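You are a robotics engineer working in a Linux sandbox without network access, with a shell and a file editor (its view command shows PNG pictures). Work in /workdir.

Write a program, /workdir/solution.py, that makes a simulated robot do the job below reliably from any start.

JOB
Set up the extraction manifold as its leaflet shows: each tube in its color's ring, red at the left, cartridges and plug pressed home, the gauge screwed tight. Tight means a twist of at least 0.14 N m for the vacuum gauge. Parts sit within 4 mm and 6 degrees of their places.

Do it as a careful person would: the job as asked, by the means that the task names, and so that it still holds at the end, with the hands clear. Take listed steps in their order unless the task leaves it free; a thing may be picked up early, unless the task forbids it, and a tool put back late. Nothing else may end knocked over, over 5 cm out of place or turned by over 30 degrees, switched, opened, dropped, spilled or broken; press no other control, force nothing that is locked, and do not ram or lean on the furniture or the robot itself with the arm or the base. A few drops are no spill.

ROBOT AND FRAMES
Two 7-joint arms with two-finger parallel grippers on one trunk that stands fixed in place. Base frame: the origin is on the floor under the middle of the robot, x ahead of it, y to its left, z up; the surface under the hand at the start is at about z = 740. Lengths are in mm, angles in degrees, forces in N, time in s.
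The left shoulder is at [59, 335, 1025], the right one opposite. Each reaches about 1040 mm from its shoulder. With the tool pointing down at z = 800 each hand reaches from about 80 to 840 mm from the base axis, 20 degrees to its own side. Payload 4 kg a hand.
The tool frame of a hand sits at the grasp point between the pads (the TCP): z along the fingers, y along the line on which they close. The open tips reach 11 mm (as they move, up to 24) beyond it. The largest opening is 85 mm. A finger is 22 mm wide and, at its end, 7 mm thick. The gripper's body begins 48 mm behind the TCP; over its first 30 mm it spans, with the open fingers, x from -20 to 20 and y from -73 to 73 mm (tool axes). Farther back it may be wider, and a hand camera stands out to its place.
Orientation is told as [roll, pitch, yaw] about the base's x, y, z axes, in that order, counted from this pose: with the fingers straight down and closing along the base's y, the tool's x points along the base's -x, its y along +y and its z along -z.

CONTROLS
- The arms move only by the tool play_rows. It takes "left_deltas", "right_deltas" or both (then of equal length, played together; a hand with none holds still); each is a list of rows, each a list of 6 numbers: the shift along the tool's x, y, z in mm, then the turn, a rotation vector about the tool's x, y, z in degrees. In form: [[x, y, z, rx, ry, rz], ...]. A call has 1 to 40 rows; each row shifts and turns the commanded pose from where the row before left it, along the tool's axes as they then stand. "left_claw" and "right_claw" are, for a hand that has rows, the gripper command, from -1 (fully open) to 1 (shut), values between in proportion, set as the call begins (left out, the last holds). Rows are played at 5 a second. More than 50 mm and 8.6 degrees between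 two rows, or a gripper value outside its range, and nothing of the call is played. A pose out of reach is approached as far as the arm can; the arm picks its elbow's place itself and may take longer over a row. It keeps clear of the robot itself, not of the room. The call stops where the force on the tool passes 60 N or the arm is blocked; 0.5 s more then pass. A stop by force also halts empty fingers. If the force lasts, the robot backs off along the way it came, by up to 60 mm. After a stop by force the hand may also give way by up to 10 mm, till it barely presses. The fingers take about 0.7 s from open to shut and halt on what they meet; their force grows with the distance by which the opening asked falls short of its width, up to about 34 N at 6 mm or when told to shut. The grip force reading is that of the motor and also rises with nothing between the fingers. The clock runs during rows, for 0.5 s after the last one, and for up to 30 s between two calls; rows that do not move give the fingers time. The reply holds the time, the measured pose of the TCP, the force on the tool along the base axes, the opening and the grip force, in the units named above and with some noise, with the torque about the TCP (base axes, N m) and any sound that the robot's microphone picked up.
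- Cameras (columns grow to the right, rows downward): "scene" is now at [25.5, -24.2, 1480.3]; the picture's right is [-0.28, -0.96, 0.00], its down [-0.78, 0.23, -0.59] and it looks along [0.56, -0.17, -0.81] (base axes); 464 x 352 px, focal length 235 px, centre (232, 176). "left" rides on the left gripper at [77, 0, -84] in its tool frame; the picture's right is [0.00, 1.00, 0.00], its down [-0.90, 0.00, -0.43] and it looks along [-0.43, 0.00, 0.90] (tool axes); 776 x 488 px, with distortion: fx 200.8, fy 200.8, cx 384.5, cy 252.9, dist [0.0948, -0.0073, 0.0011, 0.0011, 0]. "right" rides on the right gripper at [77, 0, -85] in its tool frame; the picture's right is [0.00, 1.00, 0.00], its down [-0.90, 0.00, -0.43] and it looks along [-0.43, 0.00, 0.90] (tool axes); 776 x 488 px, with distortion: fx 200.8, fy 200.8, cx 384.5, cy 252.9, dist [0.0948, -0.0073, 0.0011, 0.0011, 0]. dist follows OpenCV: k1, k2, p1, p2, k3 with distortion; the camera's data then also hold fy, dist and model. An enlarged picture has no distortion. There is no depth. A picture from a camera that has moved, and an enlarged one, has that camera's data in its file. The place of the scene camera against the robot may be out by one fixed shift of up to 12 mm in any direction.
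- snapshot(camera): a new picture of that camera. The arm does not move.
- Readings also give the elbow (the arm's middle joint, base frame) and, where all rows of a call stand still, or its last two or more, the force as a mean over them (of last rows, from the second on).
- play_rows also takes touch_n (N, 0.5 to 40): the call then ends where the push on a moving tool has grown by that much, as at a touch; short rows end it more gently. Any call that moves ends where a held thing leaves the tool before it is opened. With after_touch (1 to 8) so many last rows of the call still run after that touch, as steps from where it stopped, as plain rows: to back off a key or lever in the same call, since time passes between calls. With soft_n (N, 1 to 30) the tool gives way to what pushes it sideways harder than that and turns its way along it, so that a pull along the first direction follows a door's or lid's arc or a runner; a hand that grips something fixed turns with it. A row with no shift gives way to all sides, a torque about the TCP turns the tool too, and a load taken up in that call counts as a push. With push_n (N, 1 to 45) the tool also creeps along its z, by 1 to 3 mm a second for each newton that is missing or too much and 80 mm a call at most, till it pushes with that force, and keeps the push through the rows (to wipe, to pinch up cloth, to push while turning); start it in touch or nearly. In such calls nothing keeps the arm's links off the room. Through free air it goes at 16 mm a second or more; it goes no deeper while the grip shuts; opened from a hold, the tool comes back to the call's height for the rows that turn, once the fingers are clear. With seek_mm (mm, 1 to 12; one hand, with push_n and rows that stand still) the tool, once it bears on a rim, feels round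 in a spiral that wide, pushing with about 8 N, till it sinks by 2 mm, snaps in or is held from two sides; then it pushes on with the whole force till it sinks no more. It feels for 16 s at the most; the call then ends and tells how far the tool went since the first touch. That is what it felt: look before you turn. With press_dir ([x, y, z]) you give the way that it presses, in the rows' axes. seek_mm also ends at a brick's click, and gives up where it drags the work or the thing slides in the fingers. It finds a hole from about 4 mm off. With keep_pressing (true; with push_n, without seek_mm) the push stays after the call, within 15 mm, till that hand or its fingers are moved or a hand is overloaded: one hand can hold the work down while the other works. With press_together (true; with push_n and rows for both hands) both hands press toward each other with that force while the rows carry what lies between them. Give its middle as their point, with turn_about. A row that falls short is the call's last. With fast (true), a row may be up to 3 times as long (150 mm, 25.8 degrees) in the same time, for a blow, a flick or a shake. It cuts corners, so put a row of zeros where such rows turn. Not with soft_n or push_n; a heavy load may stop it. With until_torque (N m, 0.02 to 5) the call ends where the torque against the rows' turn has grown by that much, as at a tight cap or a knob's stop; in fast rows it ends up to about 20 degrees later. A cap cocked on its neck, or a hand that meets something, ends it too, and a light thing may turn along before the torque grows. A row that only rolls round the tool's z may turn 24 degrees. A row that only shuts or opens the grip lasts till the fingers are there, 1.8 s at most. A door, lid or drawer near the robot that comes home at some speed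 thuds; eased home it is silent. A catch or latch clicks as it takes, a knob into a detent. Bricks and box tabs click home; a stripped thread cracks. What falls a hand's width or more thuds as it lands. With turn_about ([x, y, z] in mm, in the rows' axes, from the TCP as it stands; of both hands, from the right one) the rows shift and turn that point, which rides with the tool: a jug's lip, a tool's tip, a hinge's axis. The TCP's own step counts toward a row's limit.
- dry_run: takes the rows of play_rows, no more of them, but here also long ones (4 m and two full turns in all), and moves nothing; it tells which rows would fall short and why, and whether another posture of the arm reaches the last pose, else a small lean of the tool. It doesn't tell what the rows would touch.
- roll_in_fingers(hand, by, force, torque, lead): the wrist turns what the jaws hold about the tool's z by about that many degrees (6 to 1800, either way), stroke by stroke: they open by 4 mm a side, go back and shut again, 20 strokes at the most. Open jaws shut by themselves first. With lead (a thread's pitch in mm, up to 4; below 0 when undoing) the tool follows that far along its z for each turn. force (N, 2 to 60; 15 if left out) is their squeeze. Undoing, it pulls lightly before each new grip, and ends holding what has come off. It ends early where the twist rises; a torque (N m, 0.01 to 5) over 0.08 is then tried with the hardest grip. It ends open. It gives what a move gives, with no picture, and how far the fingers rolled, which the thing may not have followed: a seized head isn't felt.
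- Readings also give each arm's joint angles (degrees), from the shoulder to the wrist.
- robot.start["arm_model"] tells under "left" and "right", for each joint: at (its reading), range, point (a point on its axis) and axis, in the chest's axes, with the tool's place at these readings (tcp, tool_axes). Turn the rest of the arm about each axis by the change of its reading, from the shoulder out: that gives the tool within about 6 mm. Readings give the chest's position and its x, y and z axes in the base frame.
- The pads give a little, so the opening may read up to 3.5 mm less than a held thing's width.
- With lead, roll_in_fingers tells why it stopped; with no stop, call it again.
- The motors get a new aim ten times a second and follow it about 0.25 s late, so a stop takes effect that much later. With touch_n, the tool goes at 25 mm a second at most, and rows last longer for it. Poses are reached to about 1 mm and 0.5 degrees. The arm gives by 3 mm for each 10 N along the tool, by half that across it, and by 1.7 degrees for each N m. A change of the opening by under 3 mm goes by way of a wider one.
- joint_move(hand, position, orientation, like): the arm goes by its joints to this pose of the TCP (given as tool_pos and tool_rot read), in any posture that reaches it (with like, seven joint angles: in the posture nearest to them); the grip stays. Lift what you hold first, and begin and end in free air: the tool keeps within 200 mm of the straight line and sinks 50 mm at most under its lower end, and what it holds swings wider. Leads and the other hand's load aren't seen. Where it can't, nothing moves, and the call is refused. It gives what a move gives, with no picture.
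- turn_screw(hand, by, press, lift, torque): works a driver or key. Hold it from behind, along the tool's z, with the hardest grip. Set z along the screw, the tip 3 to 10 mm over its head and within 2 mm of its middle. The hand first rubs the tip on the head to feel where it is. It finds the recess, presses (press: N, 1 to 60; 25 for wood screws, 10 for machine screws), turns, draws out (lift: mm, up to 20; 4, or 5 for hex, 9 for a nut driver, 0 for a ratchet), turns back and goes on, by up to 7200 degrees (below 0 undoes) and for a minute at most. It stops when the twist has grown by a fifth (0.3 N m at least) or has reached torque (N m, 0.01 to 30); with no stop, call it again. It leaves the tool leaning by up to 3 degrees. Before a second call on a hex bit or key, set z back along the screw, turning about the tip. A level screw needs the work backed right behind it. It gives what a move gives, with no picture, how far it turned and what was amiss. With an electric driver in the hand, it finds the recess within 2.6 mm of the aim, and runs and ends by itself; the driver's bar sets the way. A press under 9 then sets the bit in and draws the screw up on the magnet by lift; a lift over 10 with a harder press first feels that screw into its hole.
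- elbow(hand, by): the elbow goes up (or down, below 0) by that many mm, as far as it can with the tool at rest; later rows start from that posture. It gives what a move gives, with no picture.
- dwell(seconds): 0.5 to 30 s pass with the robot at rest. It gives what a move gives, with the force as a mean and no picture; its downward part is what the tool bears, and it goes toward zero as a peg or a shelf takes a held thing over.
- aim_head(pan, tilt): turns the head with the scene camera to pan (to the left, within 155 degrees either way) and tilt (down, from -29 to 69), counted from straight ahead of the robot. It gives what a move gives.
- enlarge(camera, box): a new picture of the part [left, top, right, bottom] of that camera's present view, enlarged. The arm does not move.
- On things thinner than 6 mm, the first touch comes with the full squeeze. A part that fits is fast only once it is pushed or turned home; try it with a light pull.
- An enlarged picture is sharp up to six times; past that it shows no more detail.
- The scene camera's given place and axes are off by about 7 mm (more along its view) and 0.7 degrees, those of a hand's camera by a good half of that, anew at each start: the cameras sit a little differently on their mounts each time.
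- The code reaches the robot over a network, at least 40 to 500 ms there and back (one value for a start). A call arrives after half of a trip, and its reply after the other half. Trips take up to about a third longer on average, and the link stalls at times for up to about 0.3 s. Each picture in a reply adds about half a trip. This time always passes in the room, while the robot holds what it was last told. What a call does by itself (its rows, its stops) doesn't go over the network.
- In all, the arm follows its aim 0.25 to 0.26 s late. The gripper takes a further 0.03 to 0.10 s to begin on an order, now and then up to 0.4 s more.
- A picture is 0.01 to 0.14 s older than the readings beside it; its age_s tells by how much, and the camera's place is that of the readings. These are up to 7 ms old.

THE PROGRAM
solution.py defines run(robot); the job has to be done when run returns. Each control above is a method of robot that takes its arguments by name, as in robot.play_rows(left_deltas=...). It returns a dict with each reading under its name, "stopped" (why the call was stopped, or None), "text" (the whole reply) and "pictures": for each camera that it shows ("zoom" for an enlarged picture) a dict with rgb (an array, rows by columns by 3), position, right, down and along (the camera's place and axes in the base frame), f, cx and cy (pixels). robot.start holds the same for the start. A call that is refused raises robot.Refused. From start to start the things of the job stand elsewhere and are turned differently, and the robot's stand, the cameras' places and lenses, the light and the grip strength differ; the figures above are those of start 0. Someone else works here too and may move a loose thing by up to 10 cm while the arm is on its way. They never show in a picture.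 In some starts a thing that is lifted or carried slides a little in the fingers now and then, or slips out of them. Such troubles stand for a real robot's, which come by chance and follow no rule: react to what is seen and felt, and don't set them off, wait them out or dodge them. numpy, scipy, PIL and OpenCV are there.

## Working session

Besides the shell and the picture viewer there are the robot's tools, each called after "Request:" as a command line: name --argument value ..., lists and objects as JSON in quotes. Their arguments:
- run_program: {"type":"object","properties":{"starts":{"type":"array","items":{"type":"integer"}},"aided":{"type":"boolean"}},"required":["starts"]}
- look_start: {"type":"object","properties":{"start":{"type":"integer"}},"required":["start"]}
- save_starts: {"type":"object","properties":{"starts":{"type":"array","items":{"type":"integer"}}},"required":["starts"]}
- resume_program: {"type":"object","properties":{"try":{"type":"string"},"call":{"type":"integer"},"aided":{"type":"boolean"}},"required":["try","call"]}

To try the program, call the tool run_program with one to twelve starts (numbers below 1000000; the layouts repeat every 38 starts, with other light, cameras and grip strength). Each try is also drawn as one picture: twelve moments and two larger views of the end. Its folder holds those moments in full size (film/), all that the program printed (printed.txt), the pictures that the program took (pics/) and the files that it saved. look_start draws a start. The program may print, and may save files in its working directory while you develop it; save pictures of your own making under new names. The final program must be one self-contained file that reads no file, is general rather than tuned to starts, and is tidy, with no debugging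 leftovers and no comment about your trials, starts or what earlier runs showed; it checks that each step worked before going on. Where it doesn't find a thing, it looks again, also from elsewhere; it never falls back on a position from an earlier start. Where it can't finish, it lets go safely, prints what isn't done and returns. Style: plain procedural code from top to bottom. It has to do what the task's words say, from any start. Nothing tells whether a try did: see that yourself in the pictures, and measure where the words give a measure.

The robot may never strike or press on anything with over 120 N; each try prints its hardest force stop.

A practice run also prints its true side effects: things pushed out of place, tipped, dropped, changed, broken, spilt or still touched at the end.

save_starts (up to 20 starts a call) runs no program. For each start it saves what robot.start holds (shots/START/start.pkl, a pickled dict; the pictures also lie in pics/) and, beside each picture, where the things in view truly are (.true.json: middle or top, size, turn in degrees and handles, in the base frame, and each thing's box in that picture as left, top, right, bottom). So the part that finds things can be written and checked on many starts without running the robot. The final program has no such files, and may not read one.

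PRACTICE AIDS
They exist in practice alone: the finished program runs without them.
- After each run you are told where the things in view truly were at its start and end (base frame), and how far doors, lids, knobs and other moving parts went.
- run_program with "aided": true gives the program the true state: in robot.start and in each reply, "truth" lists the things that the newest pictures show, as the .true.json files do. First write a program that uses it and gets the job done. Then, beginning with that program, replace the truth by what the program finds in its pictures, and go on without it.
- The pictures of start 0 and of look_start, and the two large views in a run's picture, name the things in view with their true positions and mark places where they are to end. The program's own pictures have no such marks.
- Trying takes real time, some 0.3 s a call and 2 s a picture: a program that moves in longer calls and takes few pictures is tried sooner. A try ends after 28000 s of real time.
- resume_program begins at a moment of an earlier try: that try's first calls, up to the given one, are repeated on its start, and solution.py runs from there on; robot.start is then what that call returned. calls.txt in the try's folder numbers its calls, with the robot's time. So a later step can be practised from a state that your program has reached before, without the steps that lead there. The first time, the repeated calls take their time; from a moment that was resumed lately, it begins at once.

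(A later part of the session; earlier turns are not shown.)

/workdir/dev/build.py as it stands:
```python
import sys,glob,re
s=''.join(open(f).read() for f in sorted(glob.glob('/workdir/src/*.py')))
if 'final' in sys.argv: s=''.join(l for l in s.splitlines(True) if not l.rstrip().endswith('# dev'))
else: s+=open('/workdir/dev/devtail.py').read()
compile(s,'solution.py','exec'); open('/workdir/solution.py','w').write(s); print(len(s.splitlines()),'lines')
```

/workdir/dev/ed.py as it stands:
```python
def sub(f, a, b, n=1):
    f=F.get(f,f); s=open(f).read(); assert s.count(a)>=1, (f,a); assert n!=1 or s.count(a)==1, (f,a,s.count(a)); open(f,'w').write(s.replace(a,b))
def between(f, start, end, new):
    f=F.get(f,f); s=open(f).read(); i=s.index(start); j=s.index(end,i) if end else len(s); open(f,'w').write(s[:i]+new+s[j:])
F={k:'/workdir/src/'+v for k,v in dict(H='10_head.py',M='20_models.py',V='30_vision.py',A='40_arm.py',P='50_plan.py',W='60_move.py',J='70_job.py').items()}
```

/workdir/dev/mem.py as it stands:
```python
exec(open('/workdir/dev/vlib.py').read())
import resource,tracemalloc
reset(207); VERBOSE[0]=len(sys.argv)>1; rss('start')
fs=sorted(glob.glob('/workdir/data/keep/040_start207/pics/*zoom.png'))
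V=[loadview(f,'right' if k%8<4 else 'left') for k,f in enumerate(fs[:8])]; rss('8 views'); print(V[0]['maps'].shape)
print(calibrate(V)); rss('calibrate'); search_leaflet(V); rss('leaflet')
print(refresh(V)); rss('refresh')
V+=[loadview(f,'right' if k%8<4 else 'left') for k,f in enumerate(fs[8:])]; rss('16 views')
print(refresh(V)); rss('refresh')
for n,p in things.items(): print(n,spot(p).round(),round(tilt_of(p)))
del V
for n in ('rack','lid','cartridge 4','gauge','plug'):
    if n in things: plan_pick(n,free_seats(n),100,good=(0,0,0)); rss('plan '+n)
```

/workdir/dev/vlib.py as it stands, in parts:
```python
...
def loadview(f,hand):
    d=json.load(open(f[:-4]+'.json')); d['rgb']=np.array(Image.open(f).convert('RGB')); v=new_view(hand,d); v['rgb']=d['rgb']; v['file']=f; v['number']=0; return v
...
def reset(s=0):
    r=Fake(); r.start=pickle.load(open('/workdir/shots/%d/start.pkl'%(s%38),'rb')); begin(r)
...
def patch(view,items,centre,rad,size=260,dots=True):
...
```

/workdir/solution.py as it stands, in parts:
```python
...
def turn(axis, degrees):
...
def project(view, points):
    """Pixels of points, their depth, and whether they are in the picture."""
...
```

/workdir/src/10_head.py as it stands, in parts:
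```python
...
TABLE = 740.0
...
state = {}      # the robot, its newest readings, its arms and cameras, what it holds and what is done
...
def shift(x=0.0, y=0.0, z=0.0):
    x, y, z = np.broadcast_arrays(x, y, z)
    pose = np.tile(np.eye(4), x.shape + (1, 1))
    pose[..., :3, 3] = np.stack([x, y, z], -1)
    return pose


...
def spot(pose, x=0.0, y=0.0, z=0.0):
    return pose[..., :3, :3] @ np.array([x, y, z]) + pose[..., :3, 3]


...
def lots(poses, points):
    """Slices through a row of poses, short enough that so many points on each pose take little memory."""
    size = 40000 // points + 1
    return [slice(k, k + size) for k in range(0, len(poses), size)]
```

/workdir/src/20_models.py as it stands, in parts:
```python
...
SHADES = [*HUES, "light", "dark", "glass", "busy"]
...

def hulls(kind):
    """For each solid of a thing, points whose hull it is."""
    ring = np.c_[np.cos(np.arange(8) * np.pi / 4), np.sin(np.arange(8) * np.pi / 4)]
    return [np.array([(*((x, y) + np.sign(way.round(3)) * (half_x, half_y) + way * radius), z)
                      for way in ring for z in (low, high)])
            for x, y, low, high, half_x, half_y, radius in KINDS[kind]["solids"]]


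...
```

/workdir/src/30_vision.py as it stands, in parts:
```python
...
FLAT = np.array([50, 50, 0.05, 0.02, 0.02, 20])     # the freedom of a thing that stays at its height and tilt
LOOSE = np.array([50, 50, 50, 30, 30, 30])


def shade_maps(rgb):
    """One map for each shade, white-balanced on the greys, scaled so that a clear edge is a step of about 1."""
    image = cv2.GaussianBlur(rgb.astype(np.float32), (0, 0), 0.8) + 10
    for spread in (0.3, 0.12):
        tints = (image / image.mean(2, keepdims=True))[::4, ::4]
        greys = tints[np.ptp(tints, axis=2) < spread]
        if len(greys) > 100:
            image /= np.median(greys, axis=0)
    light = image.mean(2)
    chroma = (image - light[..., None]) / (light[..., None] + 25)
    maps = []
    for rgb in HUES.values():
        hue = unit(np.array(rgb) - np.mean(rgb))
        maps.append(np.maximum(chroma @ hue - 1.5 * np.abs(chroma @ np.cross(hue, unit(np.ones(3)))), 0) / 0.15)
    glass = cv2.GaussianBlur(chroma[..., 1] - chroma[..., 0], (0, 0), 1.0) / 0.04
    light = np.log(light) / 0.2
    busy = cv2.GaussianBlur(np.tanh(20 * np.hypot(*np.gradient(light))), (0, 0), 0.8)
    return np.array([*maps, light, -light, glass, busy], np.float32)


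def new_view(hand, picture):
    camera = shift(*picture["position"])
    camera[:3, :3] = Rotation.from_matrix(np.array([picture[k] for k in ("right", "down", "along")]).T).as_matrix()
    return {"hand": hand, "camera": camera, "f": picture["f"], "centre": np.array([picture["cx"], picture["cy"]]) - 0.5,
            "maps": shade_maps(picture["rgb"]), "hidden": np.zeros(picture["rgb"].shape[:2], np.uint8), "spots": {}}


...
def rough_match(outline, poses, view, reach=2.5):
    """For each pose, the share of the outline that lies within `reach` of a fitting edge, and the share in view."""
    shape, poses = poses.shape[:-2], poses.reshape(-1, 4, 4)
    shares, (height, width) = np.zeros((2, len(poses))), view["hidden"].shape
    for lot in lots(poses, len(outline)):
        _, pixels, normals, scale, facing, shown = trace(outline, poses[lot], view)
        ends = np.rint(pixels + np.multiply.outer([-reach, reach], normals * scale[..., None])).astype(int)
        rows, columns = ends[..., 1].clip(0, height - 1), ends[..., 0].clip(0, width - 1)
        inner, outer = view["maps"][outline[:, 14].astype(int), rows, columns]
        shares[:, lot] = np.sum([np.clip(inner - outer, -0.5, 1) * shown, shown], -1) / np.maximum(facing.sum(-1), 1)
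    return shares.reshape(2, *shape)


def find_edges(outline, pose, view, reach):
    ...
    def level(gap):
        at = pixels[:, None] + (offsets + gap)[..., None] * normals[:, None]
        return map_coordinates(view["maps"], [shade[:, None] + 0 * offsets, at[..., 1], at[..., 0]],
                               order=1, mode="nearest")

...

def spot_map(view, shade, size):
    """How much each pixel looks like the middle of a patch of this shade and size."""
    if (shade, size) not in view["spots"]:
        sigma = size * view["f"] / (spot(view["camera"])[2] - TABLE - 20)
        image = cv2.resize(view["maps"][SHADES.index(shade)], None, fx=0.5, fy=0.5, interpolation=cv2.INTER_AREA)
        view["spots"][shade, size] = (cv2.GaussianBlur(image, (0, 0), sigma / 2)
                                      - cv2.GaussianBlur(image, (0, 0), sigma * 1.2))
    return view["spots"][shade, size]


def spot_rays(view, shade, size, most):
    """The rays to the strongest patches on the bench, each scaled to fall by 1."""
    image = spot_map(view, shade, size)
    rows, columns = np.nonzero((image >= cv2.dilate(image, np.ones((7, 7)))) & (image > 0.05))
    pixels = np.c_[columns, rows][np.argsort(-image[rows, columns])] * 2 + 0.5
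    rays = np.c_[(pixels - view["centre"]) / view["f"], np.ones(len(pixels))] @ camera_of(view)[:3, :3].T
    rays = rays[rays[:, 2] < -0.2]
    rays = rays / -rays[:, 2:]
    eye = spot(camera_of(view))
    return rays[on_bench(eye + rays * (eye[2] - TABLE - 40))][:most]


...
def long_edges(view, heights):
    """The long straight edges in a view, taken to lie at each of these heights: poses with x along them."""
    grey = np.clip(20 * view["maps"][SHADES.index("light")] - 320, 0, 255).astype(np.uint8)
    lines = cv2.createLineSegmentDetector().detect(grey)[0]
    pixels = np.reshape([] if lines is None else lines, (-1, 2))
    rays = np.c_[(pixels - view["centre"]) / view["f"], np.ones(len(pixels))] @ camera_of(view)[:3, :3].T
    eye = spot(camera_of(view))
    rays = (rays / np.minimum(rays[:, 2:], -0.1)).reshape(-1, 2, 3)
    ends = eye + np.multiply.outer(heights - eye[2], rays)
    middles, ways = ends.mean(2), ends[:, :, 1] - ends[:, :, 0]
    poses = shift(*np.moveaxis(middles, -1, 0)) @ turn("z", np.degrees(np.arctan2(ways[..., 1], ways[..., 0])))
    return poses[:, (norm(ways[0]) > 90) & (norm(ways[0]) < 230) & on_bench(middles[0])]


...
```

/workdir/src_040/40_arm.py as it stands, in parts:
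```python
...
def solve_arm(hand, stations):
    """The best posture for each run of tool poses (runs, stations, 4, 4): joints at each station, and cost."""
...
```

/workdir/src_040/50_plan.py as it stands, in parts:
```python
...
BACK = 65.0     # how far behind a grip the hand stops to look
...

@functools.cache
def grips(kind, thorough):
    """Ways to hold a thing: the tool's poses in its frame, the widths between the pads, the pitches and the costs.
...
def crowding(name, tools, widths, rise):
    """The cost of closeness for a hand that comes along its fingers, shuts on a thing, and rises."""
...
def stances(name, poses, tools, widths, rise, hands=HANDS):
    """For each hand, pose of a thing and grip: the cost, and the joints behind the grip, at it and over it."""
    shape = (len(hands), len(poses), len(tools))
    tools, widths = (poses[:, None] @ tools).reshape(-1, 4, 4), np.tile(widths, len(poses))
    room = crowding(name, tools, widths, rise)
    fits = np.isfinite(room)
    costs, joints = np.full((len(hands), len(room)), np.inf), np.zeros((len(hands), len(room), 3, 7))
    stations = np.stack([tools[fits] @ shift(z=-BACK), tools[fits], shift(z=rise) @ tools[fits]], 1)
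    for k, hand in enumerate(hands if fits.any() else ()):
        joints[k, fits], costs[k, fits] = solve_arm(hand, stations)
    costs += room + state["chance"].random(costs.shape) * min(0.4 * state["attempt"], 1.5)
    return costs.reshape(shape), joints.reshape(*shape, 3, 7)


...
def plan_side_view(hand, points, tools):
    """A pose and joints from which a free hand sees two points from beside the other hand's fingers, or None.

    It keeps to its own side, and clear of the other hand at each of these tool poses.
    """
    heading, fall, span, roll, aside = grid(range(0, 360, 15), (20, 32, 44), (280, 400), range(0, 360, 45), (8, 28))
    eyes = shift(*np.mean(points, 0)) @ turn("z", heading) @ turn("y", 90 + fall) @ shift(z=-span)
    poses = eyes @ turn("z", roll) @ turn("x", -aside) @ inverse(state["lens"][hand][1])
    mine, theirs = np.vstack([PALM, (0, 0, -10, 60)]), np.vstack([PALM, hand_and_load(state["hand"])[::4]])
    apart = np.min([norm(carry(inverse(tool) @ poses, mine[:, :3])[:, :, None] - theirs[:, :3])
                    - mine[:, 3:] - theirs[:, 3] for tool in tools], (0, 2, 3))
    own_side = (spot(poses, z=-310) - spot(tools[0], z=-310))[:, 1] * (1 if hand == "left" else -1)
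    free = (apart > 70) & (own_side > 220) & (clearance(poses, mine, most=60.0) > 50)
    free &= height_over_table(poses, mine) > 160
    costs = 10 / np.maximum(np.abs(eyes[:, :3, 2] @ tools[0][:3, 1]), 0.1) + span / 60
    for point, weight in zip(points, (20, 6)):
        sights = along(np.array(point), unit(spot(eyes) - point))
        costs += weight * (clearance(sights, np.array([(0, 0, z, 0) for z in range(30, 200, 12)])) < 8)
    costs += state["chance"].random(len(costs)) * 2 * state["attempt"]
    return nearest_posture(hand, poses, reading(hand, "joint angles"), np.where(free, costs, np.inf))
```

```bash
cd /workdir; export OMP_NUM_THREADS=1 OPENBLAS_NUM_THREADS=1; grep -n '"maps"\|"spots"\|spot_map' src/*.py dev/*.py | cut -c1-170; cat > /tmp/e2.py <<'EOF'
exec(open('/workdir/dev/ed.py').read())
sub('M','def hulls(kind):','@functools.cache\ndef hulls(kind):')
sub('V','''LOOSE = np.array([50, 50, 50, 30, 30, 30])
''','''LOOSE = np.array([50, 50, 50, 30, 30, 30])
EDGE = 256.0        # the step of a clear edge in a shade map
''')
sub('V','''scaled so that a clear edge is a step of about 1."""''','''scaled so that a clear edge is a step of about EDGE."""''')
sub('V','''    return np.array([*maps, light, -light, glass, busy], np.float32)''','''    return np.array([np.rint(EDGE * shade).astype(np.int16) for shade in (*maps, light, -light, glass, busy)])''')
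sub('V','''np.zeros(picture["rgb"].shape[:2], np.uint8), "spots": {}}''','''np.zeros(picture["rgb"].shape[:2], np.uint8)}''')
sub('V','''rows, columns]
        shares''','''rows, columns] / EDGE
        shares''')
sub('V','''                               order=1, mode="nearest")''','''                               float, order=1, mode="nearest") / EDGE''')
between('V','def spot_map','    rows, columns = np.nonzero','''def spot_rays(view, shade, size, most):
    """The rays to the strongest patches of a shade and size on the bench, each scaled to fall by 1."""
    sigma = size * view["f"] / (spot(view["camera"])[2] - TABLE - 20)
    image = np.float32(view["maps"][SHADES.index(shade)]) / EDGE
    image = cv2.resize(image, None, fx=0.5, fy=0.5, interpolation=cv2.INTER_AREA)
    image = cv2.GaussianBlur(image, (0, 0), sigma / 2) - cv2.GaussianBlur(image, (0, 0), sigma * 1.2)
''')
sub('V','''np.clip(20 * view["maps"][SHADES.index("light")] - 320''','''np.clip(20 / EDGE * view["maps"][SHADES.index("light")] - 320''')
between('P','    room = crowding(name, tools, widths, rise)\n    fits','    costs += room + state','''    costs, joints = np.full((len(hands), len(tools)), np.inf), np.zeros((len(hands), len(tools), 3, 7), np.float32)
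    for lot in lots(tools, 25):
        room = crowding(name, tools[lot], widths[lot], rise)
        fits = lot.start + np.flatnonzero(room < np.inf)
        stations = np.stack([tools[fits] @ shift(z=-BACK), tools[fits], shift(z=rise) @ tools[fits]], 1)
        for k, hand in enumerate(hands if len(fits) else ()):
            joints[k, fits], costs[k, fits] = solve_arm(hand, stations)
        costs[:, lot] += room
''')
sub('P','    costs += room + state["chance"]','    costs += state["chance"]')
EOF
python /tmp/e2.py; python dev/mem.py
```

```text
src/30_vision.py:33:            "maps": shade_maps(picture["rgb"]), "hidden": np.zeros(picture["rgb"].shape[:2], np.uint8), "spots": {}}
src/30_vision.py:45:    inside = (depth > 30) & (pixels > 3).all(-1) & (pixels < np.array(view["maps"].shape[:0:-1]) - 4).all(-1)
src/30_vision.py:84:        inner, outer = view["maps"][outline[:, 14].astype(int), rows, columns]
src/30_vision.py:98:        return map_coordinates(view["maps"], [shade[:, None] + 0 * offsets, at[..., 1], at[..., 0]],
src/30_vision.py:161:def spot_map(view, shade, size):
src/30_vision.py:163:    if (shade, size) not in view["spots"]:
src/30_vision.py:165:        image = cv2.resize(view["maps"][SHADES.index(shade)], None, fx=0.5, fy=0.5, interpolation=cv2.INTER_AREA)
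src/30_vision.py:166:        view["spots"][shade, size] = (cv2.GaussianBlur(image, (0, 0), sigma / 2)
src/30_vision.py:168:    return view["spots"][shade, size]
src/30_vision.py:173:    image = spot_map(view, shade, size)
src/30_vision.py:279:    grey = np.clip(20 * view["maps"][SHADES.index("light")] - 320, 0, 255).astype(np.uint8)
start peak 142 MB now 91 cpu 1
8 views peak 205 MB now 205 cpu 1
(10, 487, 776)
True
calibrate peak 207 MB now 207 cpu 4
leaflet peak 207 MB now 208 cpu 5
['gauge']
refresh peak 207 MB now 208 cpu 16
16 views peak 277 MB now 278 cpu 17
[]
refresh peak 277 MB now 278 cpu 31
leaflet [ 780. -120.  744.] 60
tank [ 442. -102.  740.] 0
holder [609.  74. 740.] 0
rack [ 466. -305.  740.] 0
lid [ 670. -114.  740.] 0
red tube [605.  98. 745.] 0
green tube [649.  98. 745.] 0
blue tube [561.  98. 745.] 0
cartridge 1 [690.  40. 754.] 93
cartridge 2 [560.  52. 745.] 4
cartridge 3 [579.  35. 747.] 88
cartridge 4 [364.   3. 747.] 87
plug [733.  -1. 739.] 0
yellow tube [517.  98. 745.] 0
gauge [729. 101. 760.] 93
plan rack peak 278 MB now 278 cpu 31
plan lid peak 278 MB now 278 cpu 31
plan cartridge 4 peak 278 MB now 278 cpu 33
plan gauge peak 278 MB now 278 cpu 35
plan plug peak 278 MB now 278 cpu 49
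```

```bash
cd /workdir; export OMP_NUM_THREADS=1 OPENBLAS_NUM_THREADS=1; nproc; cp /tmp/a0.txt /tmp/b0.txt; cp /tmp/a1.txt /tmp/b1.txt; cat dev/sesum.py; (timeout 560 python dev/se.py 0 2 > /tmp/a0.txt 2>&1 &  timeout 560 python dev/se.py 1 2 > /tmp/a1.txt 2>&1; wait); wc -l /tmp/[ab][01].txt; python dev/sesum.py; grep -c MISS /tmp/[ab][01].txt; head -3 /tmp/a0.txt /tmp/b0.txt
```

```text
1
import re,sys,numpy as np
R={}
for l in open('/tmp/a0.txt').readlines()+open('/tmp/a1.txt').readlines():
    name,*parts=l.strip().split(' | ')
    for p in parts:
        k,t,*items=p.split(); r=R.setdefault(k,{'t':[],'rank':[],'miss':[],'low':[],'ghost':[]}); r['t'].append(float(t[:-1]))
        for it in items:
            if it.startswith('ghost'): r['ghost'].append(float(it[5:])); continue
            a,b=it.split(':'); r['rank'].append(999 if a=='-' else int(a))
            if b=='MISS': r['miss'].append(name)
            elif float(b)<.85: r['low'].append((name,b))
for k,r in R.items(): print(k,len(r['t']),'t %.1f'%np.mean(r['t']),'worst ranks',sorted(r['rank'])[-8:],'miss',r['miss'],'low',r['low'],'ghosts',len(r['ghost']),sorted(r['ghost'])[-3:])
  24 /tmp/a0.txt
  24 /tmp/a1.txt
  19 /tmp/b0.txt
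  25 /tmp/b1.txt
  92 total
gau 48 t 3.7 worst ranks [5, 6, 7, 9, 13, 19, 32, 999] miss [] low [] ghosts 0 []
plu 48 t 0.9 worst ranks [0, 1, 2, 2, 2, 2, 3, 999] miss [] low [('2t68', '0.68')] ghosts 45 [0.85, 0.86, 0.87]
car 48 t 1.4 worst ranks [5, 5, 5, 5, 6, 7, 10, 999] miss [] low [('2t53', '0.79'), ('3t53', '0.79')] ghosts 32 [0.97, 0.99, 0.99]
red 48 t 1.1 worst ranks [2, 2, 2, 2, 2, 3, 3, 3] miss [] low [] ghosts 48 [1.1, 1.11, 1.16]
yel 48 t 1.3 worst ranks [2, 2, 2, 2, 2, 2, 2, 4] miss [] low [('3t40', '0.84')] ghosts 48 [0.95, 1.01, 1.03]
/tmp/a0.txt:0
/tmp/a1.txt:0
/tmp/b0.txt:0
/tmp/b1.txt:0
==> /tmp/a0.txt <==
2t38 | gau 3.7s 7:1.07 | plu 1.1s 2:0.95 ghost0.63 | car 1.4s 0:1.14 3:1.15 4:1.13 0:1.19 | red 1.2s 1:1.05 ghost1.03 | yel 1.3s 0:0.97 ghost0.65
2t44 | gau 3.5s 2:1.16 | plu 0.9s 0:1.27 ghost0.87 | car 1.4s 0:1.16 1:1.12 0:1.17 2:1.23 ghost0.88 | red 1.0s 0:1.09 ghost0.69 | yel 1.4s 0:1.03 ghost0.70
2t48 | gau 3.6s 19:1.03 | plu 0.8s 0:1.25 ghost0.82 | car 1.1s 0:1.14 1:1.19 2:1.15 0:1.07 ghost0.81 | red 0.9s 2:1.02 ghost1.02 | yel 1.2s 1:1.02 ghost0.77

==> /tmp/b0.txt <==
plug 90 X 0 w 8 378s
  cartridge 3 32 X [532. -89. 747.] yaw 180
cartridge 3 95 X 1 w 0 254s
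```

```bash
cd /workdir; cat /tmp/pl.py; cat dev/mc.py; ls runs 2>/dev/null | tail -3; ls; df -h /workdir | tail -1
```

```text
exec(open('/workdir/dev/vlib.py').read())
rows=[]
for s,(tx,ty,yaw) in {192:(385,-120,41),193:(558,-125,78)}.items():
    reset(s); T=shift(tx,ty,740)@turn('z',yaw)@shift(-27); c=spot(T,134,0,55)
    fs=sorted(glob.glob('/workdir/runs/038_start%d/pics/*zoom.png'%s))[-8:]
    V=[loadview(f,'right') for f in fs]; V=[v for v in V if project(v,c)[2]]
    V.sort(key=lambda v:project(v,c)[1]); rows.append(np.hstack([patch(v,[],c,75,300) for v in V[:3]]))
Image.fromarray(np.vstack(rows)).save('/tmp/m.png')
# mc.py part n names [count]: moves a thing by 50..100 mm in every layout and checks that its step (for the tank: all steps) can be planned
exec(open('/workdir/dev/vlib.py').read())
def worlds():
    W={}
    for r in sorted(glob.glob('/workdir/data/surv/*')):
        d=pickle.load(open(r+'/d.pkl','rb'))[-1]['things']; s=int(r.split('start')[1])%38
        if s not in W or len(d)>len(W[s]): W[s]=d
    return W
def skin(name):
    c=np.vstack(hulls(kind_of(name))); p=np.vstack([c*(a,b,1) for a in (1,.75,.5,.25,0) for b in (1,.5)]); return np.c_[p,np.zeros(len(p))]
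def seat_all(upto):
    for names in STEPS:
        for n in names:
            if n==upto or (upto in names and 'cartridge' in n): return
            if n in things: note_seated(n,free_seats(n)[0]); state['fixed'].update([n]*(kind_of(n) in SNAPPING))
def step(names):
    """'' direct, 'w' by way of a waiting place, 'X' none"""
    try: p=choose_pick(names)
    except Setback: return 'X',np.inf
    n=p['name']; state.update(held=n,hand=p['hand'],width=p['width'],grip=inverse(p['tool'])@things[n])
    k,_=plan_put(free_seats(n),KINDS[kind_of(n)]['rise']) if n in names else (None,None); state['held']=None
    return ('.' if k is not None else 'w'),p['cost']
def cases(name,part,n,count):
    for s,W in sorted(worlds().items())[part::n]:
        rng=np.random.default_rng(s)
        if name not in W: continue
        got=0
        for _ in range(60):
            reset(s); things.update({k:v.copy() for k,v in W.items()}); state['attempt']=1
            if name not in('tank','holder'): seat_all(name)
            a,r=rng.uniform(0,360),rng.uniform(50,100); move=shift(*spot(turn('z',a),r)); p=move@things[name]
            if name in ROUND:
                if 8<tilt_of(p)<80 or (kind_of(name)=='cartridge' and tilt_of(p)<8): p=along(spot(p),spot(turn('z',rng.uniform(0,360))@turn('y',87),z=1))
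                p=shift(z=TABLE-lowest_point(kind_of(name),p))@p
            riders=[o for o in ROUND if name=='holder' and o in things and gap_to(KINDS['holder']['solids'][:1]+[0,0,0,30,0,0,0],carry(inverse(things['holder']),[spot(things[o])]))[0]<0]
            if clearance(p,skin(name),[name]+riders)<4: continue
            things[name]=p
            for o in riders: things[o]=move@things[o]
            yield s,p
            got+=1
            if got>=count: break
if sys.argv[0].endswith('mc.py'):
  count=int(sys.argv[4]) if len(sys.argv)>4 else 8
  for name in sys.argv[3].split(','):
    name=name.replace('_',' '); R=[]; t=time.time()
    for s,p in cases(name,int(sys.argv[1]),int(sys.argv[2]),count):
        if name in('tank','holder'):
            r=''
            for names in STEPS[:1+(4 if name=='holder' else 9)]:
                for o in names:
                    if o in things:
                        r+=step([o])[0]; note_seated(o,free_seats(o)[0])
            try: name=='holder' or 'gauge' not in things or plan_strokes()
            except Setback: r+='SX'
            c=0
        else: r,c=step([name])
        R.append('X' if 'X' in r else 'w' if 'w' in r else '.')
        if 'X' in r or (name=='tank' and 'w' in r): print(' ',name,s,r,spot(p).round(),'yaw %.0f'%yaw_of(p),flush=True)
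    print(name,len(R),'X',R.count('X'),'w',R.count('w'),'%.0fs'%(time.time()-t),flush=True)
040_start213
040_start214
040_start215
data
dev
final_038.py
final_040.py
pics
runs
shots
solution.py
src
src_018
src_020
src_022
src_023
src_027
src_028
src_032
src_036
src_040
src_old
start0
truth.txt
/dev/vda        252G  9.6G   72G  12% /
```

```bash
cd /workdir; export OMP_NUM_THREADS=1 OPENBLAS_NUM_THREADS=1; python dev/build.py final; python dev/lint.py; wc -l solution.py; cp solution.py final_041.py; cp -r src src_041; cat > dev/pl.py <<'EOF'
# pl.py RUN_startN tx ty yaw ... : close-ups of the valve block from the last survey
exec(open('/workdir/dev/vlib.py').read())
rows=[]; a=sys.argv[1:]
for k in range(0,len(a),4):
    r=a[k]; tx,ty,yaw=map(float,a[k+1:k+4])
    reset(int(r.split('start')[1])); T=shift(tx,ty,740)@turn('z',yaw)@shift(-27); c=spot(T,134,0,55)
    fs=sorted(glob.glob('/workdir/runs/%s/pics/*zoom.png'%r))[-8:]
    V=[loadview(f,'right') for f in fs]; V=[v for v in V if project(v,c)[2]]
    V.sort(key=lambda v:project(v,c)[1]); rows.append(np.hstack([patch(v,[],c,75,300) for v in (V*4)[:4]]))
Image.fromarray(np.vstack(rows)).save('/tmp/m.png')
EOF
python dev/pl.py 040_start213 486 -150 -110
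```

```text
1916 lines
long [] blank 0 dev 0
unused top {'run'}
1916 solution.py
```

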